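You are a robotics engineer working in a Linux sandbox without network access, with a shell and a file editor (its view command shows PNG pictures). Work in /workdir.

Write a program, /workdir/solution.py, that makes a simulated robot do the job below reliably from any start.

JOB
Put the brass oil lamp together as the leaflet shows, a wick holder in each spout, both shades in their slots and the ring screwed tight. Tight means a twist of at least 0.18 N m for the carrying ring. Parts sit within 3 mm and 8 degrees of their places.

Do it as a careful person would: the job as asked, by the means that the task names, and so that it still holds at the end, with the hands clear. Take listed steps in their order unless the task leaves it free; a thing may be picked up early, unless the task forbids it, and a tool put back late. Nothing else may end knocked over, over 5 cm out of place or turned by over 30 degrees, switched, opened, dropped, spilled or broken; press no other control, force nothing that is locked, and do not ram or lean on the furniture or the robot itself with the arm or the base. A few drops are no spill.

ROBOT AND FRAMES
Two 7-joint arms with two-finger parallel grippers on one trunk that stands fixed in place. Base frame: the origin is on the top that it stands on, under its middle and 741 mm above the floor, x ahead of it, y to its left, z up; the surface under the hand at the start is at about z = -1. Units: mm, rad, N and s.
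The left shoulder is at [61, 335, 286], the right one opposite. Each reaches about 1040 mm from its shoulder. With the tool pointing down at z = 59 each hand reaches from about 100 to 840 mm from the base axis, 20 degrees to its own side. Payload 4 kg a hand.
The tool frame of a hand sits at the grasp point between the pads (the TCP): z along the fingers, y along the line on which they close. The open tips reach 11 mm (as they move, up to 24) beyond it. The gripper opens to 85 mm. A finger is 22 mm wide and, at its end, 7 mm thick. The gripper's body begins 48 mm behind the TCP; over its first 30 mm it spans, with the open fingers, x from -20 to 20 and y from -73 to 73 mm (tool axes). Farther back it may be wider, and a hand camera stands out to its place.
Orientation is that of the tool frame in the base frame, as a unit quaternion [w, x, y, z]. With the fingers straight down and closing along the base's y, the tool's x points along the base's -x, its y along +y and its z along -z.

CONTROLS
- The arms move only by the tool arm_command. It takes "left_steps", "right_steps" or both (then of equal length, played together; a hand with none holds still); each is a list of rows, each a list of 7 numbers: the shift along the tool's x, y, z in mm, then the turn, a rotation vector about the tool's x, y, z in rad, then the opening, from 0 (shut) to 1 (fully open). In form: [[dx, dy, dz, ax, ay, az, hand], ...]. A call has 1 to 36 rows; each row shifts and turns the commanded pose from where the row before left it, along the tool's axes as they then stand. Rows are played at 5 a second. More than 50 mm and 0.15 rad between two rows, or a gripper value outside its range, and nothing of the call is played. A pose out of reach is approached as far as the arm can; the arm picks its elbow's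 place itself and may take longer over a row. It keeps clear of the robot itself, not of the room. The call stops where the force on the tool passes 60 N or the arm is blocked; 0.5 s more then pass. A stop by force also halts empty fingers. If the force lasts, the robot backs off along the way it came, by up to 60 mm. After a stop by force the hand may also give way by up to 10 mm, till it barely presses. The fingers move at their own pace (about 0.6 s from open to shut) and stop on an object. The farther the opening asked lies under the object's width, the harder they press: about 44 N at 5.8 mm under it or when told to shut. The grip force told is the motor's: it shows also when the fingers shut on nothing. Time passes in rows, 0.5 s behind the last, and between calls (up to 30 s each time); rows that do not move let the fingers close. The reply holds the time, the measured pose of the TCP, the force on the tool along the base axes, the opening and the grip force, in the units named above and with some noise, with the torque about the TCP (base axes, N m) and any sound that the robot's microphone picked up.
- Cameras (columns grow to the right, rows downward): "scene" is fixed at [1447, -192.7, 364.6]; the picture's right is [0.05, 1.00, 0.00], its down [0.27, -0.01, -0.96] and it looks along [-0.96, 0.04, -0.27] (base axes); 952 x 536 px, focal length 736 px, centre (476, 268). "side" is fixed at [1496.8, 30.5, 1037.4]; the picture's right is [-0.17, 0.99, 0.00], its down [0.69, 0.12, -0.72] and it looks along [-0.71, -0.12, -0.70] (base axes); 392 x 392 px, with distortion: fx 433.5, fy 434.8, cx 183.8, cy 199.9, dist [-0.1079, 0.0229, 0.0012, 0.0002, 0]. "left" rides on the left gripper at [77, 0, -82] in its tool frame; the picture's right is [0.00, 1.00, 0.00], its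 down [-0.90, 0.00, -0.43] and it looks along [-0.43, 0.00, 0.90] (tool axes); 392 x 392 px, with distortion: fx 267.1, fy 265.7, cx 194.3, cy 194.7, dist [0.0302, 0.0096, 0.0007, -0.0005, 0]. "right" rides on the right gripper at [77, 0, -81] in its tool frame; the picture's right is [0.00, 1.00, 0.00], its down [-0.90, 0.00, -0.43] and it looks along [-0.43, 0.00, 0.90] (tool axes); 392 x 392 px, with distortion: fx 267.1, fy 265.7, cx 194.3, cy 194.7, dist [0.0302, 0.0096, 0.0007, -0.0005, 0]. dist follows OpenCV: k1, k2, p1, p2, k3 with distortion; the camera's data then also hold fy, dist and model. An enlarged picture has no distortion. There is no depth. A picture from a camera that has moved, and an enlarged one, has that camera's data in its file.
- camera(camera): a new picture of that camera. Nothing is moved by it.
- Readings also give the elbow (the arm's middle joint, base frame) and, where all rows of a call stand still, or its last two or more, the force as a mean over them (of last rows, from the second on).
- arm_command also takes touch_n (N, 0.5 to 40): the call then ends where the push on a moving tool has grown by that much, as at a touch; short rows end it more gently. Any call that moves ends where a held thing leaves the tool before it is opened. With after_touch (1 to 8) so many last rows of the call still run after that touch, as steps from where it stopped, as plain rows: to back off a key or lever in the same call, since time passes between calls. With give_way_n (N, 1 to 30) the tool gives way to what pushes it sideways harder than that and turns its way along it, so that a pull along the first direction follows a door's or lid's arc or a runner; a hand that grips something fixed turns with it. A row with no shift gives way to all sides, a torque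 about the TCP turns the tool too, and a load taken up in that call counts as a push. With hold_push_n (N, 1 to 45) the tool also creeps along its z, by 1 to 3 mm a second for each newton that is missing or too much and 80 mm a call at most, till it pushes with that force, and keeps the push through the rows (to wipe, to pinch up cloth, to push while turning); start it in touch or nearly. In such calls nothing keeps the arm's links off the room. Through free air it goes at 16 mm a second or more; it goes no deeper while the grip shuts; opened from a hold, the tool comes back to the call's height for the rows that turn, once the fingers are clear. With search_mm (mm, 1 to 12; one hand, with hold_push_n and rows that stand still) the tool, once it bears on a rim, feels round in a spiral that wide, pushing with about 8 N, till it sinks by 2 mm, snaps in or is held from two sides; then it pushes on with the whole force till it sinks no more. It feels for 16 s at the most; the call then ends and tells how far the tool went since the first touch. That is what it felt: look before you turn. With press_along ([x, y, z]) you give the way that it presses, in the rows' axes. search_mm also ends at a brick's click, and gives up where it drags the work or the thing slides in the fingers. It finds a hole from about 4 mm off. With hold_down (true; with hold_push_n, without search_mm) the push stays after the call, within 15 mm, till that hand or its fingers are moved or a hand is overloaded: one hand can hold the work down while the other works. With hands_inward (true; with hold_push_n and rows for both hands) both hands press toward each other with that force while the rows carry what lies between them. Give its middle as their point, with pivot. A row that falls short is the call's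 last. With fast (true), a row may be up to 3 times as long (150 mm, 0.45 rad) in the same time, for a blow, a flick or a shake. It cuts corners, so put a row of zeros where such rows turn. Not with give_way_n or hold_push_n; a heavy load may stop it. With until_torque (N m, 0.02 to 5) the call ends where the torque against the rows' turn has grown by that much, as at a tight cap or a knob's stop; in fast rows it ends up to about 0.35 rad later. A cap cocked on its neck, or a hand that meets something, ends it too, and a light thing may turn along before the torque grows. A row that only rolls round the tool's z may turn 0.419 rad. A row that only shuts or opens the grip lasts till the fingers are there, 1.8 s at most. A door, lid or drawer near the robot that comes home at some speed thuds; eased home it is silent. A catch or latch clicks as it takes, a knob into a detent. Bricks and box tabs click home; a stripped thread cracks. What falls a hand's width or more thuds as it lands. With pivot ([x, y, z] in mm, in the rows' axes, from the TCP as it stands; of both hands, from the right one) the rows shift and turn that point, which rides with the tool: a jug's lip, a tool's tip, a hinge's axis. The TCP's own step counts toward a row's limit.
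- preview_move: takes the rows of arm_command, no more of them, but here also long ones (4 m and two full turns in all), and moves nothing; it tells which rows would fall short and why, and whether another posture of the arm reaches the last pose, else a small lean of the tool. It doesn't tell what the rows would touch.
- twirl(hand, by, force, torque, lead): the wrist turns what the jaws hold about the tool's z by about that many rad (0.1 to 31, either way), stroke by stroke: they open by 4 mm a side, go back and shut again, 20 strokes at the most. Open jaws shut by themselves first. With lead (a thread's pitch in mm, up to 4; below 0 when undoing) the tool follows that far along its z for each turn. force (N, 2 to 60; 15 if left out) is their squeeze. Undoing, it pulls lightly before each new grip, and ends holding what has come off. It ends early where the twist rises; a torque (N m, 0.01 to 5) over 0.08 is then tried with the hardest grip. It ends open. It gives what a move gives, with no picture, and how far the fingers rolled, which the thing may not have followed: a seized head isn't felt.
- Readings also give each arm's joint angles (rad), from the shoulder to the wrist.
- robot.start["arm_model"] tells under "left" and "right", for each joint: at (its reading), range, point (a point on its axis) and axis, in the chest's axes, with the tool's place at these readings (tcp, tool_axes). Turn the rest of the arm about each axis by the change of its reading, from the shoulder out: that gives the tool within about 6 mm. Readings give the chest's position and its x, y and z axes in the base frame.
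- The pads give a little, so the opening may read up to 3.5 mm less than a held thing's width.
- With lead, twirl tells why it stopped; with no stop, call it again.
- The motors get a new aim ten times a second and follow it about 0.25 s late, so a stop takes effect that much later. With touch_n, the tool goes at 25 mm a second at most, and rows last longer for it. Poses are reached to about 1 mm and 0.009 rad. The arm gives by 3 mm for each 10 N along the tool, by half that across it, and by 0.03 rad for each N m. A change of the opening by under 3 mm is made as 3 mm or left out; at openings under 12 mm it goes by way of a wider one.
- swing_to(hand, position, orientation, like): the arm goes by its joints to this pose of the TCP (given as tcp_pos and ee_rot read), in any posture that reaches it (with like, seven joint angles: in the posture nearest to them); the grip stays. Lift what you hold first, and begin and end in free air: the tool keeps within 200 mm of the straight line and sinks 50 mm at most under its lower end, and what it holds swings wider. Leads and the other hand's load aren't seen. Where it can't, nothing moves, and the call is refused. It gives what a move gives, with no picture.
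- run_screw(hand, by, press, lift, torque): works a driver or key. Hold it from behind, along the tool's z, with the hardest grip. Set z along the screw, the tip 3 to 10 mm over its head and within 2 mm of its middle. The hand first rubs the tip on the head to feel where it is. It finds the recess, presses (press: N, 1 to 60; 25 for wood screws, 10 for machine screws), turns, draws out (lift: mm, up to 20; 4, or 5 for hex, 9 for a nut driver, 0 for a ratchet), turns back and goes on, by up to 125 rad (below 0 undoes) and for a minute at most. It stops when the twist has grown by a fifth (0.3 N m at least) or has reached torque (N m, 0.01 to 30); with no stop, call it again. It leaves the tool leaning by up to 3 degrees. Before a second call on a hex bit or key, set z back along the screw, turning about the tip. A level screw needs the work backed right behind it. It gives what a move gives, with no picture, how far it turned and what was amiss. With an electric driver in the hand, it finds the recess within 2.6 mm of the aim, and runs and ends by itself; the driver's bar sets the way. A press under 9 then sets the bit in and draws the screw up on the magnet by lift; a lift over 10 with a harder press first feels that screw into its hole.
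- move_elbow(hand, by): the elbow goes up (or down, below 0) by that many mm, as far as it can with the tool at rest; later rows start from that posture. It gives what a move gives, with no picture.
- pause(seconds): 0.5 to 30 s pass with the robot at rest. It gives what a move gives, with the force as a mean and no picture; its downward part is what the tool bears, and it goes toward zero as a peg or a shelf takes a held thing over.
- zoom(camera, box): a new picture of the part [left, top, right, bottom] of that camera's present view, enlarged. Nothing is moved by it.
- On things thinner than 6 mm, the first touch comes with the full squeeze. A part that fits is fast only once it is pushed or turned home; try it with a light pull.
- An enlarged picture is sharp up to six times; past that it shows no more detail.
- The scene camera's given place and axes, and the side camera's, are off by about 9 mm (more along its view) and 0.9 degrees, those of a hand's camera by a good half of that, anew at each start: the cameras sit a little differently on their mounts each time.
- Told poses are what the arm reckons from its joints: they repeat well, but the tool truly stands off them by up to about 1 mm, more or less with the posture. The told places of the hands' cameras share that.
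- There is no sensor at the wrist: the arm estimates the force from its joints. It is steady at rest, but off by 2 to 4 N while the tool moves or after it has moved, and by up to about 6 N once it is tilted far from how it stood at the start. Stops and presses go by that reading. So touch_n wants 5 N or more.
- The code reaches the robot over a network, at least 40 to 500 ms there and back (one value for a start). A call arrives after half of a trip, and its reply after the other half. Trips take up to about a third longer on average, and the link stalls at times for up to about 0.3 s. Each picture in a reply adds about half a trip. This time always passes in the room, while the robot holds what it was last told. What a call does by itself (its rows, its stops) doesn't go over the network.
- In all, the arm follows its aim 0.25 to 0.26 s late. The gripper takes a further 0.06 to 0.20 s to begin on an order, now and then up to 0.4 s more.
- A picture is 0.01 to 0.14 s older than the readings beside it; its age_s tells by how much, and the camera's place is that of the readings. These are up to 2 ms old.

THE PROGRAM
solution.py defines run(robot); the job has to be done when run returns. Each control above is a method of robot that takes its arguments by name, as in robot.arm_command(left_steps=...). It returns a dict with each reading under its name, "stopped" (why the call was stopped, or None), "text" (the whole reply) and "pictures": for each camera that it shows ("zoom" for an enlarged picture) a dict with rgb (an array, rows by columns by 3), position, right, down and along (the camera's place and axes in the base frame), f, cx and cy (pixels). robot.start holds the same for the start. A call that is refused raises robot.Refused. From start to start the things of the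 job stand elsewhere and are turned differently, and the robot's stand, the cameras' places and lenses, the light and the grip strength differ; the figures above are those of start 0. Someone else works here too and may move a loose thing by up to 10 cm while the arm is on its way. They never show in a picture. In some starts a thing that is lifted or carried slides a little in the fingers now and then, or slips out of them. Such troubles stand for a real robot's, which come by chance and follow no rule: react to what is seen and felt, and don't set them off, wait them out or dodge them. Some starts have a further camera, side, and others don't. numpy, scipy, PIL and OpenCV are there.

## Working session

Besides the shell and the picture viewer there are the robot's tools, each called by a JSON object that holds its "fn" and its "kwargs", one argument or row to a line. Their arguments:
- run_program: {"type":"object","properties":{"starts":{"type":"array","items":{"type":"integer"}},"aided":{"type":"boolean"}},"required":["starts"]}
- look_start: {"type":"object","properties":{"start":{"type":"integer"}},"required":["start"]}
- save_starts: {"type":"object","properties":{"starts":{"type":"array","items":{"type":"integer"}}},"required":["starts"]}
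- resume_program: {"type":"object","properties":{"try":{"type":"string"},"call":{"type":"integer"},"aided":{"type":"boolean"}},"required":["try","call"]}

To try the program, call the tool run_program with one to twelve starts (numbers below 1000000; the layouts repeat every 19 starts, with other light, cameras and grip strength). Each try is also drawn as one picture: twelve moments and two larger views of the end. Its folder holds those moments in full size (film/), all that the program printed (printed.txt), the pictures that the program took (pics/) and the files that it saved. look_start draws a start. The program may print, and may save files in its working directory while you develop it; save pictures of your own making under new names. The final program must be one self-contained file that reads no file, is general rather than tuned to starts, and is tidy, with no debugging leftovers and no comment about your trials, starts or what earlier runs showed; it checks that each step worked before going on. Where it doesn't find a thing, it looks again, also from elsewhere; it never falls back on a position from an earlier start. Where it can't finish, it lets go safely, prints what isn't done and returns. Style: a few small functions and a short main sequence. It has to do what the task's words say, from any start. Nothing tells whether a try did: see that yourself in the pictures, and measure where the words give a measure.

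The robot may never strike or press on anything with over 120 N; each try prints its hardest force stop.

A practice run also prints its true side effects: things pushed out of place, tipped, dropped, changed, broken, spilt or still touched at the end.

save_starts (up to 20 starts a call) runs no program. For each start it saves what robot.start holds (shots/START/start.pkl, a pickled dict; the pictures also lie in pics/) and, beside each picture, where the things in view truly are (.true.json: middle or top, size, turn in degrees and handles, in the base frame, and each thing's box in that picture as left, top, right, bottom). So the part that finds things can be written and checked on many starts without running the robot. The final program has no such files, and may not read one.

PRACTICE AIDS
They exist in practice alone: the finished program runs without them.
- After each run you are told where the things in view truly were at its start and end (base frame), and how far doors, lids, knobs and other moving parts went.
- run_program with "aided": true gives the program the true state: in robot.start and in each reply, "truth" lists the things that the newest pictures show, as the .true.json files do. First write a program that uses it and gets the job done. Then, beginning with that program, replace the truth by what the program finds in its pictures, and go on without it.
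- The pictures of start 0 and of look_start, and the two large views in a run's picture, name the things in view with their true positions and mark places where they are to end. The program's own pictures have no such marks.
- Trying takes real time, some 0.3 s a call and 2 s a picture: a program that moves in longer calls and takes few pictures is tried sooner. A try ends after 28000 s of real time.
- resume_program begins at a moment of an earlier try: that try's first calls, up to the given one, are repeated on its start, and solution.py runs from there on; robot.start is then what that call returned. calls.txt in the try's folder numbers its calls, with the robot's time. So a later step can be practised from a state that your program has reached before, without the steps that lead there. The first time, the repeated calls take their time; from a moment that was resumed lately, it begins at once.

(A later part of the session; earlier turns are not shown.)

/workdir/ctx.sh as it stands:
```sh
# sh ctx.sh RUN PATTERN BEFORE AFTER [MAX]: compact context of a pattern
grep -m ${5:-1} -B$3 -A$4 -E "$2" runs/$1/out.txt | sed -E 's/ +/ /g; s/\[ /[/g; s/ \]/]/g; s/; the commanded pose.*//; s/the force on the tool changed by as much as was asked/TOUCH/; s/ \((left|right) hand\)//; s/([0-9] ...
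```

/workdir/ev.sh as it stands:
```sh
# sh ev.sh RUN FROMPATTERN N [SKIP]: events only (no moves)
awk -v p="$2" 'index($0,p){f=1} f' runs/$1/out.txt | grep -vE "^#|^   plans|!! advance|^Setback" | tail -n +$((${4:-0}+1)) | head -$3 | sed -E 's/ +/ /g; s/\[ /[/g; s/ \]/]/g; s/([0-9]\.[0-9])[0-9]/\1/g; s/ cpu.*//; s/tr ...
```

{"fn": "run_program", "kwargs": {
  "starts": [101,44,29,48,2,3,5,7,8,9,11,16],
  "aided": true
}}

```text
start 101: the program ran to its end; ended at 1671 s after 1463 calls; force stops 0; side effects: none; picture: runs/020_start101/film.png
truly, at the start (base frame, mm): lamp foot middle [364.0, -155.0, 96.0], turned -36.0 degrees; vase turning middle [577.0, -18.0, 12.0], turned -81.0 degrees; ball turning middle [6.0, 123.0, 1.0], turned -93.0 degrees; oil font middle [670.0, -306.0, 9.0], turned 38.0 degrees; wick holder middle [91.0, -48.0, -2.0], turned 164.0 degrees; wick holder middle [290.0, -24.0, 10.0], turned 58.0 degrees; wick holder middle [454.0, -65.0, 10.0], turned 57.0 degrees; wick holder middle [326.0, 166.0, 10.0], turned -43.0 degrees; font cover middle [502.0, -242.0, -2.0], turned 10.0 degrees; shade arm middle [697.0, -123.0, -3.0], turned -20.0 degrees; lamp shade middle [263.0, 64.0, 31.0], turned 144.0 degrees; lamp shade middle [205.0, 106.0, 31.0], turned 144.0 degrees; spool turning middle [389.0, 6.0, 11.0], turned 145.0 degrees; wooden collar middle [35.0, 182.0, -3.0], turned 38.0 degrees; carrying ring middle [260.0, 198.0, -1.0], turned 164.0 degrees; oil lamp leaflet middle [458.0, -507.0, 124.0], turned 149.0 degrees
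truly, at the end (base frame, mm): lamp foot middle [365.0, -156.0, 96.0], turned -36.0 degrees; vase turning middle [365.0, -156.0, 34.0], turned -93.0 degrees; ball turning middle [366.0, -156.0, 65.0], turned -112.0 degrees; oil font middle [366.0, -156.0, 93.0], turned -36.0 degrees; wick holder middle [304.0, -165.0, 111.0], turned -129.0 degrees; wick holder middle [427.0, -146.0, 111.0], turned 51.0 degrees; wick holder middle [376.0, -217.0, 111.0], turned 55.0 degrees; wick holder middle [356.0, -95.0, 111.0], turned -63.0 degrees; font cover middle [365.0, -155.0, 118.0], turned 19.0 degrees; shade arm middle [365.0, -156.0, 131.0], turned -37.0 degrees; lamp shade middle [422.0, -199.0, 160.0], turned 144.0 degrees; lamp shade middle [308.0, -113.0, 160.0], turned 144.0 degrees; spool turning middle [364.0, -156.0, 157.0], turned 139.0 degrees; wooden collar middle [365.0, -156.0, 183.0], turned 45.0 degrees; carrying ring middle [365.0, -156.0, 216.0], turned 92.0 degrees; oil lamp leaflet middle [458.0, -507.0, 124.0], turned 149.0 degrees
Setback: the font is not in the hand.
Setback: the wick holder is not in the hand.
Setback: the hand did not get to the wick holder.
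Setback: the hand did not get to the wick holder.
The lamp is put together.

start 44: the program ran to its end; ended at 1020 s after 839 calls; force stops 0; side effects: none; picture: runs/020_start44/film.png
truly, at the start (base frame, mm): lamp foot middle [364.0, -155.0, 98.0], turned -36.0 degrees; vase turning middle [577.0, -18.0, 14.0], turned -81.0 degrees; ball turning middle [6.0, 123.0, 3.0], turned -93.0 degrees; oil font middle [670.0, -306.0, 11.0], turned 38.0 degrees; wick holder middle [91.0, -48.0, 0.0], turned 164.0 degrees; wick holder middle [290.0, -24.0, 11.0], turned 58.0 degrees; wick holder middle [454.0, -65.0, 11.0], turned 57.0 degrees; wick holder middle [326.0, 166.0, 11.0], turned -43.0 degrees; font cover middle [502.0, -243.0, 0.0], turned 10.0 degrees; shade arm middle [697.0, -123.0, -1.0], turned -20.0 degrees; lamp shade middle [263.0, 64.0, 32.0], turned 144.0 degrees; lamp shade middle [205.0, 106.0, 32.0], turned 144.0 degrees; spool turning middle [389.0, 6.0, 13.0], turned 145.0 degrees; wooden collar middle [35.0, 182.0, -1.0], turned 38.0 degrees; carrying ring middle [260.0, 198.0, 1.0], turned 164.0 degrees; oil lamp leaflet middle [458.0, -507.0, 125.0], turned 149.0 degrees
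truly, at the end (base frame, mm): lamp foot middle [364.0, -154.0, 98.0], turned -36.0 degrees; vase turning middle [363.0, -155.0, 36.0], turned -87.0 degrees; ball turning middle [364.0, -153.0, 67.0], turned -116.0 degrees; oil font middle [364.0, -155.0, 95.0], turned -36.0 degrees; wick holder middle [303.0, -163.0, 113.0], turned -36.0 degrees; wick holder middle [426.0, -146.0, 113.0], turned 53.0 degrees; wick holder middle [373.0, -216.0, 113.0], turned 51.0 degrees; wick holder middle [355.0, -93.0, 113.0], turned -78.0 degrees; font cover middle [364.0, -154.0, 120.0], turned 21.0 degrees; shade arm middle [364.0, -154.0, 133.0], turned -34.0 degrees; lamp shade middle [423.0, -194.0, 162.0], turned 146.0 degrees; lamp shade middle [304.0, -114.0, 162.0], turned 146.0 degrees; spool turning middle [363.0, -155.0, 159.0], turned 141.0 degrees; wooden collar middle [364.0, -155.0, 185.0], turned 18.0 degrees; carrying ring middle [364.0, -154.0, 218.0], turned 116.0 degrees; oil lamp leaflet middle [458.0, -507.0, 125.0], turned 149.0 degrees
Setback: the font cover is not in the hand.
The lamp is put together.

start 29: the program ran to its end; ended at 1315 s after 980 calls; force stops 0; side effects: none; picture: runs/020_start29/film.png
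truly, at the start (base frame, mm): lamp foot middle [405.0, -79.0, 102.0], turned 84.0 degrees; vase turning middle [543.0, -289.0, 18.0], turned 145.0 degrees; ball turning middle [295.0, 26.0, 7.0], turned 114.0 degrees; oil font middle [671.0, -150.0, 15.0], turned 18.0 degrees; wick holder middle [508.0, -219.0, 16.0], turned -2.0 degrees; wick holder middle [352.0, 55.0, 16.0], turned 177.0 degrees; wick holder middle [286.0, -149.0, 16.0], turned -12.0 degrees; wick holder middle [235.0, 200.0, 16.0], turned 43.0 degrees; font cover middle [580.0, -11.0, 4.0], turned 60.0 degrees; shade arm middle [797.0, -222.0, 3.0], turned -103.0 degrees; lamp shade middle [202.0, 67.0, 37.0], turned 125.0 degrees; lamp shade middle [161.0, 126.0, 37.0], turned 125.0 degrees; spool turning middle [394.0, 128.0, 17.0], turned -91.0 degrees; wooden collar middle [250.0, -20.0, 3.0], turned 104.0 degrees; carrying ring middle [64.0, 215.0, 5.0], turned -57.0 degrees; oil lamp leaflet middle [398.0, -426.0, 130.0], turned 155.0 degrees
truly, at the end (base frame, mm): lamp foot middle [405.0, -79.0, 102.0], turned 84.0 degrees; vase turning middle [404.0, -79.0, 40.0], turned 104.0 degrees; ball turning middle [405.0, -78.0, 71.0], turned 74.0 degrees; oil font middle [405.0, -78.0, 99.0], turned 84.0 degrees; wick holder middle [365.0, -30.0, 117.0], turned 8.0 degrees; wick holder middle [358.0, -117.0, 117.0], turned -173.0 degrees; wick holder middle [453.0, -39.0, 117.0], turned -48.0 degrees; wick holder middle [444.0, -126.0, 117.0], turned 36.0 degrees; font cover middle [405.0, -79.0, 124.0], turned 68.0 degrees; shade arm middle [405.0, -79.0, 137.0], turned -96.0 degrees; lamp shade middle [412.0, -8.0, 166.0], turned 84.0 degrees; lamp shade middle [398.0, -151.0,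 166.0], turned 84.0 degrees; spool turning middle [406.0, -78.0, 163.0], turned -82.0 degrees; wooden collar middle [405.0, -79.0, 189.0], turned 113.0 degrees; carrying ring middle [405.0, -79.0, 222.0], turned -150.0 degrees; oil lamp leaflet middle [398.0, -426.0, 130.0], turned 155.0 degrees
Setback: the vase is no longer there.
Setback: the right hand did not get through.
Setback: the right hand did not get through.
Setback: the right hand did not get through.
The lamp is put together.

start 48: the program ran to its end; ended at 1230 s after 914 calls; force stops 0; side effects: none; picture: runs/020_start48/film.png
truly, at the start (base frame, mm): lamp foot middle [405.0, -79.0, 101.0], turned 84.0 degrees; vase turning middle [543.0, -289.0, 17.0], turned 145.0 degrees; ball turning middle [295.0, 26.0, 6.0], turned 114.0 degrees; oil font middle [671.0, -150.0, 14.0], turned 18.0 degrees; wick holder middle [508.0, -219.0, 15.0], turned -2.0 degrees; wick holder middle [352.0, 55.0, 15.0], turned 177.0 degrees; wick holder middle [286.0, -149.0, 15.0], turned -12.0 degrees; wick holder middle [235.0, 200.0, 15.0], turned 43.0 degrees; font cover middle [580.0, -11.0, 3.0], turned 60.0 degrees; shade arm middle [797.0, -222.0, 2.0], turned -103.0 degrees; lamp shade middle [202.0, 67.0, 36.0], turned 125.0 degrees; lamp shade middle [161.0, 126.0, 36.0], turned 125.0 degrees; spool turning middle [394.0, 128.0, 16.0], turned -91.0 degrees; wooden collar middle [250.0, -20.0, 2.0], turned 104.0 degrees; carrying ring middle [64.0, 215.0, 4.0], turned -57.0 degrees; oil lamp leaflet middle [398.0, -426.0, 129.0], turned 155.0 degrees
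truly, at the end (base frame, mm): lamp foot middle [405.0, -80.0, 101.0], turned 84.0 degrees; vase turning middle [403.0, -80.0, 39.0], turned 131.0 degrees; ball turning middle [404.0, -81.0, 70.0], turned 138.0 degrees; oil font middle [404.0, -80.0, 98.0], turned 83.0 degrees; wick holder middle [442.0, -128.0, 117.0], turned 6.0 degrees; wick holder middle [355.0, -118.0, 117.0], turned -174.0 degrees; wick holder middle [367.0, -31.0, 117.0], turned -4.0 degrees; wick holder middle [453.0, -41.0, 117.0], turned 50.0 degrees; font cover middle [405.0, -79.0, 123.0], turned 53.0 degrees; shade arm middle [405.0, -80.0, 136.0], turned -96.0 degrees; lamp shade middle [412.0, -9.0, 166.0], turned 85.0 degrees; lamp shade middle [398.0, -152.0, 166.0], turned 84.0 degrees; spool turning middle [405.0, -80.0, 162.0], turned -96.0 degrees; wooden collar middle [404.0, -80.0, 188.0], turned 98.0 degrees; carrying ring middle [405.0, -80.0, 221.0], turned -141.0 degrees; oil lamp leaflet middle [398.0, -426.0, 129.0], turned 155.0 degrees
Setback: the left hand did not get through.
Setback: the right hand did not get through.
The lamp is put together.

start 2: the program ran to its end; ended at 2550 s after 1905 calls; force stops 0; side effects: none; picture: runs/020_start2/film.png
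truly, at the start (base frame, mm): lamp foot middle [434.0, -124.0, 100.0], turned -150.0 degrees; vase turning middle [804.0, -241.0, 16.0], turned -95.0 degrees; ball turning middle [282.0, 196.0, 5.0], turned 18.0 degrees; oil font middle [637.0, -129.0, 13.0], turned -38.0 degrees; wick holder middle [557.0, 26.0, 14.0], turned 52.0 degrees; wick holder middle [271.0, 269.0, 14.0], turned 36.0 degrees; wick holder middle [352.0, 4.0, 14.0], turned -91.0 degrees; wick holder middle [259.0, -124.0, 14.0], turned -14.0 degrees; font cover middle [410.0, 120.0, 2.0], turned 151.0 degrees; shade arm middle [706.0, -35.0, 1.0], turned 158.0 degrees; lamp shade middle [301.0, 89.0, 35.0], turned 147.0 degrees; lamp shade middle [241.0, 129.0, 35.0], turned 147.0 degrees; spool turning middle [253.0, -186.0, 15.0], turned 145.0 degrees; wooden collar middle [184.0, 299.0, 1.0], turned 160.0 degrees; carrying ring middle [498.0, 82.0, 3.0], turned 176.0 degrees; oil lamp leaflet middle [644.0, -453.0, 128.0], turned 141.0 degrees
truly, at the end (base frame, mm): lamp foot middle [507.0, -128.0, 100.0], turned 165.0 degrees; vase turning middle [506.0, -129.0, 38.0], turned -111.0 degrees; ball turning middle [506.0, -128.0, 69.0], turned 77.0 degrees; oil font middle [507.0, -127.0, 97.0], turned -18.0 degrees; wick holder middle [562.0, -99.0, 116.0], turned 61.0 degrees; wick holder middle [478.0, -72.0, 116.0], turned -13.0 degrees; wick holder middle [451.0, -155.0, 116.0], turned -23.0 degrees; wick holder middle [535.0, -182.0, 116.0], turned 112.0 degrees; font cover middle [506.0, -127.0, 122.0], turned 138.0 degrees; shade arm middle [507.0, -127.0, 135.0], turned 163.0 degrees; lamp shade middle [575.0, -149.0, 165.0], turned 163.0 degrees; lamp shade middle [438.0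, -106.0, 165.0], turned 162.0 degrees; spool turning middle [507.0, -128.0, 161.0], turned 157.0 degrees; wooden collar middle [507.0, -128.0, 187.0], turned 129.0 degrees; carrying ring middle [507.0, -128.0, 220.0], turned -69.0 degrees; oil lamp leaflet middle [644.0, -453.0, 128.0], turned 141.0 degrees
Setback: the right hand did not get through.
Setback: the lamp is not where it was.
Setback: the vase is not in the hand.
Setback: the wick holder is not in the hand.
Setback: the hand did not get to the wick holder.
Setback: the font cover is not in the hand.
Setback: the shade arm is not in the hand.
Setback: the carrying ring is not in the hand.
Setback: the carrying ring is not in the hand.
The lamp is put together.

start 3: the program ran to its end; ended at 1918 s after 1590 calls; force stops 0; side effects: none; picture: runs/020_start3/film.png
truly, at the start (base frame, mm): lamp foot middle [544.0, -43.0, 101.0], turned 71.0 degrees; vase turning middle [419.0, -270.0, 17.0], turned -141.0 degrees; ball turning middle [497.0, -217.0, 6.0], turned -152.0 degrees; oil font middle [664.0, -387.0, 14.0], turned -113.0 degrees; wick holder middle [263.0, -41.0, 14.0], turned 31.0 degrees; wick holder middle [152.0, 162.0, 14.0], turned 36.0 degrees; wick holder middle [310.0, 241.0, 14.0], turned 160.0 degrees; wick holder middle [248.0, -111.0, 14.0], turned 125.0 degrees; font cover middle [784.0, -130.0, 3.0], turned 174.0 degrees; shade arm middle [696.0, -262.0, 2.0], turned 127.0 degrees; lamp shade middle [340.0, 40.0, 35.0], turned 175.0 degrees; lamp shade middle [269.0, 46.0, 35.0], turned 175.0 degrees; spool turning middle [367.0, -88.0, 16.0], turned 163.0 degrees; wooden collar middle [376.0, 104.0, 2.0], turned -136.0 degrees; carrying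 ring middle [192.0, 248.0, 4.0], turned -83.0 degrees; shade block middle [305.0, 43.0, 4.0], turned 175.0 degrees
truly, at the end (base frame, mm): lamp foot middle [544.0, -43.0, 101.0], turned 71.0 degrees; vase turning middle [544.0, -43.0, 39.0], turned -139.0 degrees; ball turning middle [545.0, -43.0, 70.0], turned -155.0 degrees; oil font middle [544.0, -42.0, 98.0], turned -108.0 degrees; wick holder middle [488.0, -71.0, 116.0], turned 29.0 degrees; wick holder middle [516.0, 12.0, 116.0], turned 17.0 degrees; wick holder middle [600.0, -14.0, 116.0], turned 173.0 degrees; wick holder middle [572.0, -97.0, 116.0], turned 108.0 degrees; font cover middle [545.0, -42.0, 123.0], turned 171.0 degrees; shade arm middle [544.0, -43.0, 136.0], turned -106.0 degrees; lamp shade middle [309.0, 39.0, 33.0], turned 171.0 degrees; lamp shade middle [269.0, 48.0, 35.0], turned 173.0 degrees; spool turning middle [544.0, -42.0, 162.0], turned 149.0 degrees; wooden collar middle [544.0, -43.0, 188.0], turned -155.0 degrees; carrying ring middle [544.0, -43.0, 221.0], turned -165.0 degrees; oil lamp leaflet middle [447.0, -476.0, 128.0], turned 142.0 degrees
Setback: the collar is not in the hand.
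Setback: the carrying ring is not in the hand.
Setback: the shade is not in the hand.
Setback: the shade is not in the hand.
Setback: the shade is not in the hand.
Setback: the shade is not in the hand.
Setback: the shade is not in the hand.
Setback: the shade is not as it was.
Setback: the shade is not in the hand.
Setback: the shade is not in the hand.
Setback: the shade is not as it was.
Not fitted: shade, shade.

start 5: the program ran to its end; ended at 964 s after 829 calls; force stops 0; side effects: none; picture: runs/020_start5/film.png
truly, at the start (base frame, mm): lamp foot middle [352.0, -408.0, 105.0], turned 26.0 degrees; vase turning middle [586.0, -523.0, 21.0], turned -96.0 degrees; ball turning middle [102.0, -152.0, 10.0], turned 19.0 degrees; oil font middle [486.0, -599.0, 18.0], turned 46.0 degrees; wick holder middle [322.0, 24.0, 18.0], turned 111.0 degrees; wick holder middle [348.0, 77.0, 18.0], turned -30.0 degrees; wick holder middle [481.0, -149.0, 18.0], turned 84.0 degrees; wick holder middle [395.0, 83.0, 18.0], turned -155.0 degrees; font cover middle [357.0, -95.0, 7.0], turned -9.0 degrees; shade arm middle [478.0, -249.0, 6.0], turned 114.0 degrees; lamp shade middle [223.0, 22.0, 39.0], turned 129.0 degrees; lamp shade middle [177.0, 77.0, 39.0], turned 129.0 degrees; spool turning middle [384.0, -199.0, 20.0], turned -28.0 degrees; wooden collar middle [109.0, -210.0, 6.0], turned -134.0 degrees; carrying ring middle [290.0, 151.0, 8.0], turned -10.0 degrees; oil lamp leaflet middle [203.0, -593.0, 132.0], turned 125.0 degrees
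truly, at the end (base frame, mm): lamp foot middle [352.0, -409.0, 105.0], turned 26.0 degrees; vase turning middle [352.0, -410.0, 43.0], turned -119.0 degrees; ball turning middle [353.0, -409.0, 74.0], turned 92.0 degrees; oil font middle [352.0, -409.0, 102.0], turned 25.0 degrees; wick holder middle [294.0, -389.0, 120.0], turned 7.0 degrees; wick holder middle [410.0, -431.0, 120.0], turned -35.0 degrees; wick holder middle [373.0, -352.0, 120.0], turned 94.0 degrees; wick holder middle [331.0, -468.0, 120.0], turned 81.0 degrees; font cover middle [353.0, -410.0, 127.0], turned 1.0 degrees; shade arm middle [518.0, -214.0, 8.0], turned 110.0 degrees; lamp shade middle [223.0, 22.0, 39.0], turned 129.0 degrees; lamp shade middle [177.0, 77.0, 39.0], turned 129.0 degrees; spool turning middle [384.0, -199.0, 20.0], turned -28.0 degrees; wooden collar middle [109.0, -210.0, 6.0], turned -134.0 degrees; carrying ring middle [290.0, 151.0, 8.0], turned -10.0 degrees; oil lamp leaflet middle [203.0, -593.0, 132.0], turned 125.0 degrees
Setback: the ball is not in the hand.
Setback: the left hand did not get through.
Setback: the font is not in the hand.
Setback: the font is not in the hand.
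Setback: the right hand did not get through.
Setback: the wick holder is not in the hand.
Setback: the shade arm is not in the hand.
Setback: the shade arm cannot be taken where it is.
Setback: the shade arm cannot be taken where it is.
Setback: the shade arm cannot be taken where it is.
Setback: the shade arm cannot be taken where it is.
Setback: the shade arm cannot be taken where it is.
Setback: the shade arm cannot be taken where it is.
Setback: the shade arm cannot be taken where it is.
Setback: the shade arm cannot be taken where it is.
Setback: the shade arm cannot be taken where it is.
Setback: the shade arm cannot be taken where it is.
Not fitted: shade arm, spool, collar, carrying ring, shade, shade.

start 7: the program ran to its end; ended at 2897 s after 1952 calls; force stops 0; side effects: none; picture: runs/020_start7/film.png
truly, at the start (base frame, mm): lamp foot middle [535.0, -120.0, 96.0], turned -65.0 degrees; vase turning middle [361.0, -16.0, 12.0], turned -75.0 degrees; ball turning middle [394.0, 64.0, 1.0], turned 101.0 degrees; oil font middle [666.0, -237.0, 9.0], turned -150.0 degrees; wick holder middle [66.0, 40.0, 10.0], turned 30.0 degrees; wick holder middle [222.0, 67.0, 10.0], turned 63.0 degrees; wick holder middle [319.0, 74.0, 10.0], turned 77.0 degrees; wick holder middle [213.0, -52.0, 10.0], turned -129.0 degrees; font cover middle [467.0, 149.0, -2.0], turned 89.0 degrees; shade arm middle [578.0, -363.0, -3.0], turned -62.0 degrees; lamp shade middle [253.0, 142.0, 31.0], turned 138.0 degrees; lamp shade middle [199.0, 190.0, 31.0], turned 138.0 degrees; spool turning middle [405.0, -71.0, 11.0], turned 25.0 degrees; wooden collar middle [88.0, 242.0, -3.0], turned -8.0 degrees; carrying ring middle [364.0, 167.0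, -1.0], turned -29.0 degrees; oil lamp leaflet middle [415.0, -500.0, 124.0], turned 141.0 degrees
truly, at the end (base frame, mm): lamp foot middle [535.0, -120.0, 96.0], turned -65.0 degrees; vase turning middle [535.0, -120.0, 34.0], turned -98.0 degrees; ball turning middle [534.0, -120.0, 65.0], turned 101.0 degrees; oil font middle [535.0, -119.0, 93.0], turned -63.0 degrees; wick holder middle [516.0, -179.0, 111.0], turned -107.0 degrees; wick holder middle [554.0, -60.0, 111.0], turned 89.0 degrees; wick holder middle [595.0, -138.0, 111.0], turned 91.0 degrees; wick holder middle [476.0, -100.0, 111.0], turned -75.0 degrees; font cover middle [536.0, -120.0, 118.0], turned 102.0 degrees; shade arm middle [535.0, -119.0, 131.0], turned -66.0 degrees; lamp shade middle [506.0, -54.0, 160.0], turned 114.0 degrees; lamp shade middle [565.0, -185.0, 160.0], turned -66.0 degrees; spool turning middle [536.0, -119.0, 157.0], turned -146.0 degrees; wooden collar middle [534.0, -120.0, 183.0], turned -19.0 degrees; carrying ring middle [535.0, -120.0, 216.0], turned -119.0 degrees; oil lamp leaflet middle [415.0, -500.0, 124.0], turned 141.0 degrees
Setback: the wick holder is not in the hand.
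Setback: the wick holder is not in the hand.
Setback: the shade arm is not in the hand.
Setback: the shade arm is not in the hand.
Setback: the spool is not in the hand.
Setback: the collar is not in the hand.
Setback: the carrying ring is not in the hand.
Setback: the shade is not in the hand.
Setback: the shade is not in the hand.
Setback: the shade is not in the hand.
Setback: the shade is not in the hand.
Setback: the shade is not in the hand.
Setback: the shade is not in the hand.
The lamp is put together.

start 8: the program ran to its end; ended at 2323 s after 1418 calls; force stops 0; side effects: none; picture: runs/020_start8/film.png
truly, at the start (base frame, mm): lamp foot middle [402.0, -162.0, 96.0], turned 32.0 degrees; vase turning middle [278.0, -62.0, 12.0], turned -128.0 degrees; ball turning middle [236.0, 174.0, 1.0], turned 150.0 degrees; oil font middle [548.0, -296.0, 9.0], turned 167.0 degrees; wick holder middle [448.0, 46.0, 10.0], turned -101.0 degrees; wick holder middle [73.0, -4.0, 10.0], turned -162.0 degrees; wick holder middle [415.0, 104.0, 10.0], turned -1.0 degrees; wick holder middle [293.0, -251.0, 10.0], turned 12.0 degrees; font cover middle [533.0, -58.0, -2.0], turned -14.0 degrees; shade arm middle [682.0, -465.0, -3.0], turned -29.0 degrees; lamp shade middle [230.0, 23.0, 31.0], turned 116.0 degrees; lamp shade middle [198.0, 88.0, 31.0], turned 116.0 degrees; spool turning middle [420.0, -3.0, 11.0], turned -171.0 degrees; wooden collar middle [371.0, 80.0, -3.0], turned -60.0 degrees; carrying ring middle [295.0, 123.0, -1.0], turned -29.0 degrees; oil lamp leaflet middle [349.0, -548.0, 124.0], turned 142.0 degrees
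truly, at the end (base frame, mm): lamp foot middle [402.0, -162.0, 96.0], turned 32.0 degrees; vase turning middle [402.0, -163.0, 34.0], turned -90.0 degrees; ball turning middle [402.0, -162.0, 65.0], turned -178.0 degrees; oil font middle [402.0, -162.0, 93.0], turned -147.0 degrees; wick holder middle [389.0, -222.0, 112.0], turned -85.0 degrees; wick holder middle [416.0, -102.0, 112.0], turned -100.0 degrees; wick holder middle [341.0, -148.0, 112.0], turned -29.0 degrees; wick holder middle [462.0, -175.0, 112.0], turned 29.0 degrees; font cover middle [402.0, -162.0, 118.0], turned -8.0 degrees; shade arm middle [402.0, -161.0, 131.0], turned 32.0 degrees; lamp shade middle [462.0, -123.0, 161.0], turned -147.0 degrees; lamp shade middle [340.0, -200.0, 161.0], turned -148.0 degrees; spool turning middle [402.0, -162.0, 157.0], turned 176.0 degrees; wooden collar middle [402.0, -162.0, 183.0], turned -69.0 degrees; carrying ring middle [402.0, -162.0, 216.0], turned -24.0 degrees; oil lamp leaflet middle [349.0, -548.0, 124.0], turned 142.0 degrees
Setback: the font is no longer there.
Setback: the font is not as it was.
Setback: the wick holder is not as it was.
Setback: the wick holder is not as it was.
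Setback: the shade is not in the hand.
Setback: the shade is not in the hand.
The lamp is put together.

start 9: the program ran to its end; ended at 905 s after 642 calls; force stops 0; side effects: none; picture: runs/020_start9/film.png
truly, at the start (base frame, mm): lamp foot middle [243.0, -117.0, 95.0], turned 139.0 degrees; vase turning middle [450.0, -96.0, 11.0], turned -39.0 degrees; ball turning middle [520.0, -168.0, 0.0], turned 24.0 degrees; oil font middle [582.0, -323.0, 8.0], turned 73.0 degrees; wick holder middle [360.0, 154.0, 9.0], turned 107.0 degrees; wick holder middle [277.0, 39.0, 9.0], turned -74.0 degrees; wick holder middle [261.0, 199.0, 9.0], turned 9.0 degrees; wick holder middle [323.0, 128.0, 9.0], turned -72.0 degrees; font cover middle [597.0, -149.0, -3.0], turned 82.0 degrees; shade arm middle [710.0, -245.0, -4.0], turned 155.0 degrees; lamp shade middle [242.0, 109.0, 30.0], turned 132.0 degrees; lamp shade middle [194.0, 163.0, 30.0], turned 132.0 degrees; spool turning middle [383.0, 116.0, 10.0], turned -148.0 degrees; wooden collar middle [475.0, -1.0, -4.0], turned -27.0 degrees; carrying ring middle [185.0, 284.0, -2.0], turned -146.0 degrees; oil lamp leaflet middle [422.0, -533.0, 123.0], turned 131.0 degrees
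truly, at the end (base frame, mm): lamp foot middle [292.0, -103.0, 95.0], turned 137.0 degrees; vase turning middle [291.0, -104.0, 33.0], turned -56.0 degrees; ball turning middle [292.0, -103.0, 64.0], turned -4.0 degrees; oil font middle [292.0, -103.0, 92.0], turned -43.0 degrees; wick holder middle [294.0, -165.0, 111.0], turned 137.0 degrees; wick holder middle [354.0, -102.0, 111.0], turned -86.0 degrees; wick holder middle [230.0, -105.0, 111.0], turned -19.0 degrees; wick holder middle [291.0, -41.0, 111.0], turned -86.0 degrees; font cover middle [292.0, -103.0, 117.0], turned 85.0 degrees; shade arm middle [683.0, -248.0, -2.0], turned 155.0 degrees; lamp shade middle [242.0, 109.0, 30.0], turned 132.0 degrees; lamp shade middle [194.0, 163.0, 30.0], turned 132.0 degrees; spool turning middle [383.0, 116.0, 10.0], turned -148.0 degrees; wooden collar middle [475.0, -1.0, -4.0], turned -27.0 degrees; carrying ring middle [185.0, 284.0, -2.0], turned -146.0 degrees; oil lamp leaflet middle [422.0, -533.0, 123.0], turned 131.0 degrees
Setback: the lamp is not where it was.
Setback: the font is not in the hand.
Setback: the shade arm is not in the hand.
Setback: the shade arm cannot be taken where it is.
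Setback: the shade arm cannot be taken where it is.
Setback: the shade arm cannot be taken where it is.
Setback: the shade arm cannot be taken where it is.
Setback: the shade arm cannot be taken where it is.
Setback: the shade arm cannot be taken where it is.
Setback: the shade arm cannot be taken where it is.
Setback: the shade arm cannot be taken where it is.
Setback: the shade arm cannot be taken where it is.
Setback: the shade arm cannot be taken where it is.
Not fitted: shade arm, spool, collar, carrying ring, shade, shade.

start 11: the program ran to its end; ended at 1348 s after 979 calls; force stops 0; side effects: none; picture: runs/020_start11/film.png
truly, at the start (base frame, mm): lamp foot middle [360.0, -185.0, 103.0], turned -44.0 degrees; vase turning middle [521.0, -54.0, 19.0], turned -6.0 degrees; ball turning middle [307.0, 127.0, 8.0], turned -48.0 degrees; oil font middle [568.0, -262.0, 16.0], turned 118.0 degrees; wick holder middle [152.0, 226.0, 17.0], turned 129.0 degrees; wick holder middle [409.0, -41.0, 17.0], turned 172.0 degrees; wick holder middle [232.0, 194.0, 17.0], turned 138.0 degrees; wick holder middle [365.0, 164.0, 17.0], turned 34.0 degrees; font cover middle [622.0, -156.0, 5.0], turned -131.0 degrees; shade arm middle [745.0, -184.0, 4.0], turned 139.0 degrees; lamp shade middle [229.0, 90.0, 38.0], turned 151.0 degrees; lamp shade middle [166.0, 125.0, 38.0], turned 151.0 degrees; spool turning middle [301.0, -39.0, 18.0], turned -33.0 degrees; wooden collar middle [172.0, -174.0, 4.0], turned 138.0 degrees; carrying ring middle [388.0, 97.0, 6.0], turned 2.0 degrees; oil lamp leaflet middle [523.0, -511.0, 131.0], turned 140.0 degrees
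truly, at the end (base frame, mm): lamp foot middle [360.0, -185.0, 103.0], turned -45.0 degrees; vase turning middle [359.0, -185.0, 41.0], turned -22.0 degrees; ball turning middle [360.0, -185.0, 72.0], turned 140.0 degrees; oil font middle [360.0, -185.0, 100.0], turned 137.0 degrees; wick holder middle [422.0, -183.0, 119.0], turned 115.0 degrees; wick holder middle [298.0, -187.0, 119.0], turned 172.0 degrees; wick holder middle [362.0, -247.0, 119.0], turned 139.0 degrees; wick holder middle [358.0, -123.0, 119.0], turned 36.0 degrees; font cover middle [360.0, -184.0, 125.0], turned -132.0 degrees; shade arm middle [359.0, -185.0, 138.0], turned 138.0 degrees; lamp shade middle [306.0, -136.0, 168.0], turned 138.0 degrees; lamp shade middle [413.0, -232.0, 168.0], turned 138.0 degrees; spool turning middle [360.0, -185.0, 164.0], turned -45.0 degrees; wooden collar middle [360.0, -184.0, 190.0], turned 139.0 degrees; carrying ring middle [360.0, -185.0, 223.0], turned -112.0 degrees; oil lamp leaflet middle [523.0, -511.0, 131.0], turned 140.0 degrees
Setback: the vase is not in the hand.
Setback: the font cover is not in the hand.
Setback: the carrying ring is not in the hand.
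The lamp is put together.

start 16: the program ran to its end; ended at 2820 s after 2602 calls; force stops 0; side effects: none; picture: runs/020_start16/film.png
truly, at the start (base frame, mm): lamp foot middle [440.0, -117.0, 96.0], turned 19.0 degrees; vase turning middle [494.0, -341.0, 12.0], turned -72.0 degrees; ball turning middle [259.0, -60.0, 1.0], turned -157.0 degrees; oil font middle [538.0, -509.0, 9.0], turned 69.0 degrees; wick holder middle [302.0, 191.0, 9.0], turned 155.0 degrees; wick holder middle [517.0, -12.0, 9.0], turned -37.0 degrees; wick holder middle [291.0, -177.0, 9.0], turned 51.0 degrees; wick holder middle [354.0, 88.0, 9.0], turned -7.0 degrees; font cover middle [520.0, -230.0, -2.0], turned 64.0 degrees; shade arm middle [665.0, -277.0, -3.0], turned -34.0 degrees; lamp shade middle [272.0, 82.0, 30.0], turned 146.0 degrees; lamp shade middle [212.0, 122.0, 30.0], turned 146.0 degrees; spool turning middle [215.0, -230.0, 11.0], turned 56.0 degrees; wooden collar middle [429.0, 72.0, -3.0], turned -123.0 degrees; carrying ring middle [222.0, 298.0, -1.0], turned -81.0 degrees; oil lamp leaflet middle [295.0, -572.0, 123.0], turned 139.0 degrees
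truly, at the end (base frame, mm): lamp foot middle [440.0, -117.0, 96.0], turned 19.0 degrees; vase turning middle [441.0, -117.0, 34.0], turned 47.0 degrees; ball turning middle [259.0, -60.0, 1.0], turned -157.0 degrees; oil font middle [538.0, -509.0, 9.0], turned 69.0 degrees; wick holder middle [302.0, 191.0, 9.0], turned 155.0 degrees; wick holder middle [517.0, -12.0, 9.0], turned -37.0 degrees; wick holder middle [291.0, -177.0, 9.0], turned 51.0 degrees; wick holder middle [354.0, 88.0, 9.0], turned -7.0 degrees; font cover middle [520.0, -230.0, -2.0], turned 64.0 degrees; shade arm middle [665.0, -277.0, -3.0], turned -34.0 degrees; lamp shade middle [272.0, 82.0, 30.0], turned 146.0 degrees; lamp shade middle [212.0, 122.0, 30.0], turned 146.0 degrees; spool turning middle [215.0, -230.0, 11.0], turned 56.0 degrees; wooden collar middle [429.0, 72.0, -3.0], turned -123.0 degrees; carrying ring middle [222.0, 298.0, -1.0], turned -81.0 degrees; oil lamp leaflet middle [295.0, -572.0, 123.0], turned 139.0 degrees
Setback: the vase is not in the hand.
Setback: the vase is not as it was.
Setback: the vase does not go home.
Setback: the vase is not as it was.
Setback: the vase does not sit in its place.
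Not fitted: vase, ball, font, wick holder, wick holder, wick holder, wick holder, font cover, shade arm, spool, collar, carrying ring, shade, shade.
```

```bash
cd /workdir; grep -c leant runs/020*/out.txt | tr '\n' ' '; for r in 5 9; do grep -vE "^#" runs/020_start$r/out.txt | awk '/INJECT shade arm/{f=1} f' | head -14 | sed -E 's/ +/ /g; s/([0-9]\.[0-9])[0-9]/\1/g' | cut -c1-110 | tr '\n' ';'; echo; done; W=170 sh ev.sh 020_start16 "INJECT vase" 36
```

```text
runs/020_start101/out.txt:0 runs/020_start11/out.txt:0 runs/020_start16/out.txt:0 runs/020_start2/out.txt:4 runs/020_start29/out.txt:0 runs/020_start3/out.txt:0 runs/020_start44/out.txt:0 runs/020_start48/out.txt:0 runs/020_start5/out.txt:0 runs/020_start7/out.txt:0 runs/020_start8/out.txt:0 runs/020_start9/out.txt:0 
 INJECT shade arm; !! take the shade arm is not in the hand; !! advance the shade arm is not in the hand;Setback: the shade arm is not in the hand.; located 3 0.7 [ 681.1 -252.5 -2.9] [-24.8 -1.7 -83.2]; examined shade arm [ 680.9 -247.4 4.2] [ 681.1 -252.5 -0.0] [-24.8 -1.7 -83.2] err [0.6 0.8 2.6] true yaw 155;== shade arm [ 681.1 -252.5 -0.0] [-24.8 -1.7 -83.2] cpu 105 call 497; plans 0; plans 0; plans 0; plans 0; !! advance the shade arm cannot be taken where it is;Setback: the shade arm cannot be taken where it is.;== shade arm [ 681.1 -252.5 -0.0] [-24.8 -1.7 -83.2] cpu 106 call 502;
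 INJECT vase
 !! take the vase is not in the hand
 located 3 0.2 [372.1 -553.4 25.5] [57.2 -7.1 4.8]
 examined vase [381.9 -595.0 5.6] False err [-152.4 -85.3 -4.8] y -34.0 t0 pic 49
 located 3 0.3 [381.8 -536.3 -9.1] [-177.7 36.4 -9.2]
 examined vase [378.6 -537.3 5.1] False err [-152.4 -85.3 -4.8] y -34.0 t0 pic 52
 located 3 0.0 [100.0 -592.8 -12.2] [13.3 72.4 71.6]
 examined vase [152.3 -575.2 5.1] False err [-152.4 -85.3 -4.8] y -34.0 t0 pic 55
 located 3 0.0 [291.7 -665.7 17.8] [21.8 53.1 -107.2]
 examined vase [263.2 -672.5 5.1] False err [-152.4 -85.3 -4.8] y -34.0 t0 pic 58
 located 3 0.1 [154.7 -532.6 -36.4] [153.3 -3.5 9.4]
 examined vase [125.9 -502.4 5.1] False err [-152.4 -85.3 -4.8] y -34.0 t0 pic 61
 located 3 0.2 [208.7 -560.9 0.3] [22.5 14.2 -7.6]
 examined vase [229.5 -588.1 5.1] False err [-152.4 -85.3 -4.8] y -34.0 t0 pic 64
 located 3 0.1 [406.6 -715.5 -15.5] [166.8 33.7 22.2]
 examined vase [441.0 -727.4 5.1] False err [-152.4 -85.3 -4.8] y -34.0 t0 pic 67
 located 3 0.2 [366.6 -653.7 5.1] [151.7 -55.5 -98.9]
 examined vase [331.1 -673.3 5.1] False err [-152.4 -85.3 -4.8] y -34.0 t0 pic 70
 located 3 0.3 [233.2 -435.7 41.4] [-92.6 20.4 -154.9]
 examined vase [245.2 -428.7 5.1] False err [-152.4 -85.3 -4.8] y -34.0 t0 pic 73
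 table -9.3 foot [440.3 -117.9 -9.3] [163.2 0. -0.] puzzles [[260.0, 78.0, 6.0], [244.0, -430.0, 6.0], [311.0, -675.0, 6.0], [425.0, -729.0, 6.0], [210.0, -590.0, 6.0], [
== vase [490.7 -343.7 7.4] [47.4 0. 81.8]
 plan vase fit 6 right take [-42.5 -21.8] leave [-31.7 60.] w 39.4 [-18.1 -0. 18.2]
 !! take the vase is not as it was
 table -9.3 foot [440.3 -117.9 -9.3] [163.2 0. -0.] puzzles [[260.0, 78.0, 6.0], [244.0, -430.0, 6.0], [311.0, -675.0, 6.0], [425.0, -729.0, 6.0], [210.0, -590.0, 6.0], [
== vase [486.4 -345.2 7.5] [57.5 -0.0 82.0]
 plan vase fit 10 right take [-32.4 -22.0] leave [-31.7 60.] w 39.4 [-18.1 -0. 18.2]
 took [488.6 -344.9 7.2] [-32.4 81.6 2.5] err [0.6 0.1 -0.7] y -135.0 t108 pic 145 q [0.5]
 in hand moved [2.2 -0.5 -1.0] [0.2 -0.1 0.3] err [0.9 -0.2 3.4] y -79.0 t28 pic 146 q [0.5 0.5 0.5 0.5 0.6 0.5 0.5]
 seat [440.1 -117.3 12.6] [-160.4 0. 0.] moved [-0.2 0.6] 36.3 err [0.1 -0.3 -0.3] y 19.0 t0 pic 147 q [0.7 0.7 0.7 0.6 0.7 0.7 0.6 0.6 0.5 0.7 0.6 0.6 0.6 0.6]
 home False [0.0 -4.3 185.2]
 in hand moved [-4.5 0.2 -4.5] [0.4 8.7 0.9] err [-3.5 1.9 -1.2] y -94.0 t51 pic 148 q [0.5 0.5 0.6 0.5 0.4 0.5 0.5]
 seat [439.8 -117.0 12.6] [-152.0 0. 0.] moved [-0.3 0.2] 8.4 err [-0.1 -0.0 -0.3] y 19.0 t0 pic 149 q [0.7 0.7 0.7 0.7 0.6 0.6 0.6 0.6 0.6 0.6 0.6 0.6 0.6 0.7]
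 home False [1.4 8.4 183.6]
 in hand moved [1.6 0.4 -0.8] [-0.3 0.2 -0.3] err [-3.5 1.2 1.1] y -100.0 t63 pic 150 q [0.6 0.6 0.6 0.6 0.6 0.6 0.6]
 seat [438.9 -117.7 12.6] [132.8 0. 0.] moved [-0.8 -0.7] 75.1 err [-1.0 -0.7 -0.3] y 19.0 t0 pic 151 q [0.5 0.5 0.5 0.5 0.5 0.6 0.5 0.5 0.5 0.6 0.6 0.6 0.6 0.6]
```

```bash
cd /workdir; W=150 sh ev.sh 020_start3 "tight True" 200 | grep -v "located\|table\|hook\|sits" | tail -n +5 | head -44; W=170 sh ctx.sh 020_start2 "leant" 3 4
```

```text
 plan shade fit 5 right take [-4.7 0.1] leave [74.1 0.] w 3 [0. -0. 56.5]
 INJECT shade
 !! take the shade is not in the hand
== shade [270.5 44.6 1.3] [174.8 2.1 0.3]
 plan shade fit 5 right take [-5.2 2.1] leave [74.1 0.] w 3 [0. -0. 56.5]
 INJECT shade
 !! take the shade is not in the hand
== shade [342.1 42.4 1.0] [-5.5 0.3 -0.2]
 examined shade [342.3 42.5 37.3] [340.4 38.6 1.1] [-5.4 0.3 -0.1] err [0.6 -1.2 0.3] y 174.0 t0 pic 170
 examined shade [270.2 47.0 37.0] [269.9 44.5 1.1] [-5.3 -0.3 -0.1] err [0.7 -1.3 0.3] y 174.0 t0 pic 173
 plan shade fit 6 right take [174.5 0.3] leave [74.1 0.] w 3 [0. -0. 56.5]
 INJECT shade
 !! take the shade is not in the hand
== shade [269.9 44.5 1.1] [-5.3 -0.3 -0.1]
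 plan shade fit 6 right take [174.6 -0.3] leave [74.1 0.] w 3 [0. -0. 56.5]
 !! take the shade is not in the hand
== shade [271.9 50.8 1.0] [-6.3 -0.4 0.1]
 examined shade [271.6 50.8 37.3] [268.7 46.1 1.1] [172.6 -0.6 0.4] err [0.1 -1.6 0.4] y 173.0 t0 pic 224
 examined shade [314.2 44.8 37.3] [343.5 35.7 29.8] [174.5 83.9 1.0] err [0.7 -0.4 0.4] y 173.0 t86 pic 227
 plan shade fit 17 right take [172.7 -19.3] leave [-105.9 -20.] w 3 [17.1 -0. 53.5]
 !! take the shade is not in the hand
== shade [343.5 35.7 29.8] [174.5 83.9 1.0]
 plan shade fit 12 right take [173.5 -48.9] leave [74.1 35.] w 3 [-28.6 -0. 47.4]
 !! take the shade is not as it was
 examined shade [292.0 41.8 10.0] [344.1 33.2 30.1] [-15.4 86.1 174.6] err [1.4 0.2 -5.1] y 171.0 t86 pic 234
== shade [344.1 33.2 30.1] [-15.4 86.1 174.6]
 plan shade fit 17 right take [-10.1 48.8] leave [-105.9 -45.] w 3 [34.8 -0. 49.3]
 !! take the shade is not in the hand
== shade [270.6 48.9 1.0] [171.6 0.2 -0.2]
 examined shade [270.4 48.7 37.3] [269.8 45.8 1.1] [172.1 0.5 0.0] err [1.5 -1.1 0.3] y 172.0 t0 pic 262
 examined shade [313.7 42.9 37.0] [343.8 32.8 31.4] [155.6 86.8 -16.2] err [0.9 -0.3 0.2] y 171.0 t86 pic 265
 plan shade fit 17 right take [172.1 -20.5] leave [-105.9 -20.] w 3 [17.1 -0. 53.5]
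 !! take the shade is not in the hand
== shade [343.8 32.8 31.4] [155.6 86.8 -16.2]
 plan shade fit 17 right take [171.8 -47.] leave [74.1 40.] w 3 [-32.1 -0. 44.8]
 !! take the shade is not as it was
Not fitted: shade, shade.
real 2597
== vase [803.9 -241.4 -5.8] [-0. -0. 0.] cpu 34 call 64
 plans 70
#68 t102.9 follow r [623.1 -113.7 98.6] [-17.8 -32.1 179.6] w 52.4 F [0.2, 4.8, 3.7]
#70 t105.0 follow r [740.3 -202. 73.] [-29.3 -52.4 -178.8] w 52.4 F [-3.2, 0.5, 0.8] the right wrist leant on something, up to 47 N stopped in row 5: the arm was blocked
 !! set_out the right hand did not get through
 !! advance the right hand did not get through
Setback: the right hand did not get through.
#73 t108.0 follow r [740.5 -201.3 293.3] [-28.9 -52.3 -179.8] w 52.4 F [-2.4, 0.1, 0.6]
```

```bash
cd /workdir; for r in 3 7 8 101; do echo "-- $r"; grep -B3 "!! take the \(shade is not in\|wick holder is not in\|hand did not\)" runs/020_start$r/out.txt | grep -v "^--\|!! take\|plan" | sed -E 's/ +/ /g; s/\[ /[/g; s/ \]/]/g; s/; the commanded pose.*//; s/the force on the tool changed by as much as was asked/TOUCH/; s/([0-9]\.[0-9])[0-9]/\1/g; s/ Mz [-.0-9]+ q \[[^]]*\]//; s/ t[0-9.]+//' | cut -c1-150 | grep -v "w [78]\.[0-9] \|w 19\.\|w 20\." | tail -14; done
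```

```text
-- 3
#868 stay r [269.7 44.9 130.4] [-5.1 0.4 179.9] w 0.0 F [-0.5, -1.1, 0.5]
#1133 stay r [338.4 38.9 122.] [173.8 -0.2 -179.8] w 0.0 F [0.2, 0.3, 1.5]
#1150 take r [267.6 45. 102.5] [172.7 0.3 -179.7] w 16.4 F [-0.5, -1.4, 1.8]
#1152 take r [267.5 45.6 57.7] [172.3 -0.2 -179.7] w 16.4 F [0.1, -1.2, 2.9]
#1153 stay r [267.5 45.6 57.8] [172.3 -0.2 -179.7] w 6.1 F [0.4, -0.9, 2.5]
#1346 take r [255.5 48.7 100.] [171.3 20.0 -179.0] w 16.4 F [0.5, -1.5, 2.0]
#1348 take r [265.8 47. 58.] [171.1 19.5 -179.3] w 16.4 F [0.3, -1.1, 0.9]
#1349 stay r [266. 47. 57.9] [171.1 19.5 -179.3] w 5.7 F [0.4, -1.1, 1.0]
#1417 take r [262.3 46.3 72.] [-9.5 -48.6 -179.9] w 16.0 F [0.1, -1.8, 2.2]
#1419 take r [283.7 42.8 36.4] [-9.5 -48.6 -179.9] w 16.0 F [0.9, -0.8, 2.0]
#1420 stay r [283.7 42.6 36.3] [-9.2 -48.3 179.8] w 5.7 F [0.6, -0.6, 1.0]
#1560 take r [256.7 48.5 100.4] [171.4 19.9 -179.0] w 16.4 F [-0.1, -1.3, 2.4]
#1562 take r [266.2 47.3 57.6] [171.5 19.9 -179.1] w 16.4 F [0.1, -0.9, 2.0]
#1563 stay r [266.6 47.3 57.5] [171.8 20.2 -179.3] w 5.7 F [0.6, -1.0, 1.5]
-- 7
#242 stay r [216.4 60.6 86.9] [44.7 -10.0 179.9] w 0.0 F [-1.6, -1.3, -2.9]
#287 stay r [217. -58.1 77.] [120. -10.0 -179.7] w 0.0 F [-0.6, -3.4, -1.7]
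#1097 stay r [199.6 189.4 112.9] [138.7 -0.5 179.9] w 0.0 F [-0.4, -4.4, 0.0]
#1462 stay r [200.6 188.3 114.8] [-43.0 -0.2 179.9] w 0.0 F [-1.6, -3.2, 1.6]
#1596 stay r [217.9 171.9 107.1] [136.0 -29.7 179.9] w 0.0 F [-3.6, -2.4, -0.3]
#1669 take r [173.3 131.7 58.] [135.3 -1.4 163.9] w 82.1 F [-0.7, -3.8, 1.5]
#1671 take r [179.5 137.2 15.5] [135.3 -1.4 163.8] w 82.1 F [-1.3, -2.5, 2.2]
#1672 stay r [178.2 138.7 24.8] [135.5 -1.4 163.3] w 2.2 F [-3.2, -7.4, 20.5]
#1719 take r [178.6 137.9 59.8] [-49.6 0.9 -162.6] w 82.1 F [-0.7, -3.4, 2.6]
#1721 take r [184.3 144.6 18.3] [-48.9 1.0 -162.7] w 82.1 F [-0.8, -3.0, 3.2]
#1722 stay r [182.9 146.9 25.7] [-48.6 1.4 -162.0] w 0.0 F [-4.4, -7.5, 16.0]
#1767 take r [191. 132.7 57.1] [141.7 -28.6 158.9] w 82.4 F [0.5, -2.7, 0.8]
#1769 take r [187.5 147.8 19.8] [142.1 -28.5 159.2] w 82.8 F [0.3, -3.0, 6.0]
#1770 stay r [187.7 147.5 18.] [141.6 -28.9 159.3] w 0.0 F [0.9, -2.3, 2.2]
-- 8
#1037 stay r [229.9 25. 118.4] [116.4 1.1 -179.0] w 0.0 F [1.1, 1.2, 1.4]
#1063 stay r [198.6 87.8 114.8] [116.2 -0.1 -179.2] w 0.0 F [2.9, -0.2, 0.8]
-- 101
#392 take l [86.6 -58.8 60.1] [73.6 -18.3 -179.9] w 27.7 F [-0.5, 0.2, -0.8]
#394 take l [90.4 -47.9 16.7] [73.5 -18.9 -179.8] w 27.7 F [-0.5, -0.3, -0.2]
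#395 stay l [90.9 -47.8 17.1] [73.8 -19.0 179.6] w 0.0 F [-0.8, -0.3, -0.3]
#443 take l [161.7 -84.4 56.7] [-114.0 29.2 162.8] w 28.1 F [-0.5, 0.4, -1.0]
#445 take l [159.8 -70.2 20.1] [-113.8 28.9 162.6] w 27.7 F [-1.6, 1.2, 1.2] stopped in row 10 (left hand): TOUCH
#447 take l [164.5 -102. 81.8] [-113.8 28.7 162.5] w 28.1 F [-1.4, 1.7, -0.6]
#764 take l [161.7 -87.3 54.8] [-114.3 30.4 162.6] w 27.7 F [-1.2, 0.4, -0.4]
#766 take l [159.5 -68.7 20.9] [-114.4 30.8 162.3] w 27.7 F [-1.7, 0.5, 0.4] stopped in row 10 (left hand): TOUCH
#768 take l [162.9 -102.4 80.7] [-114.2 30.3 162.6] w 27.7 F [-0.7, -0.1, -0.9]
```

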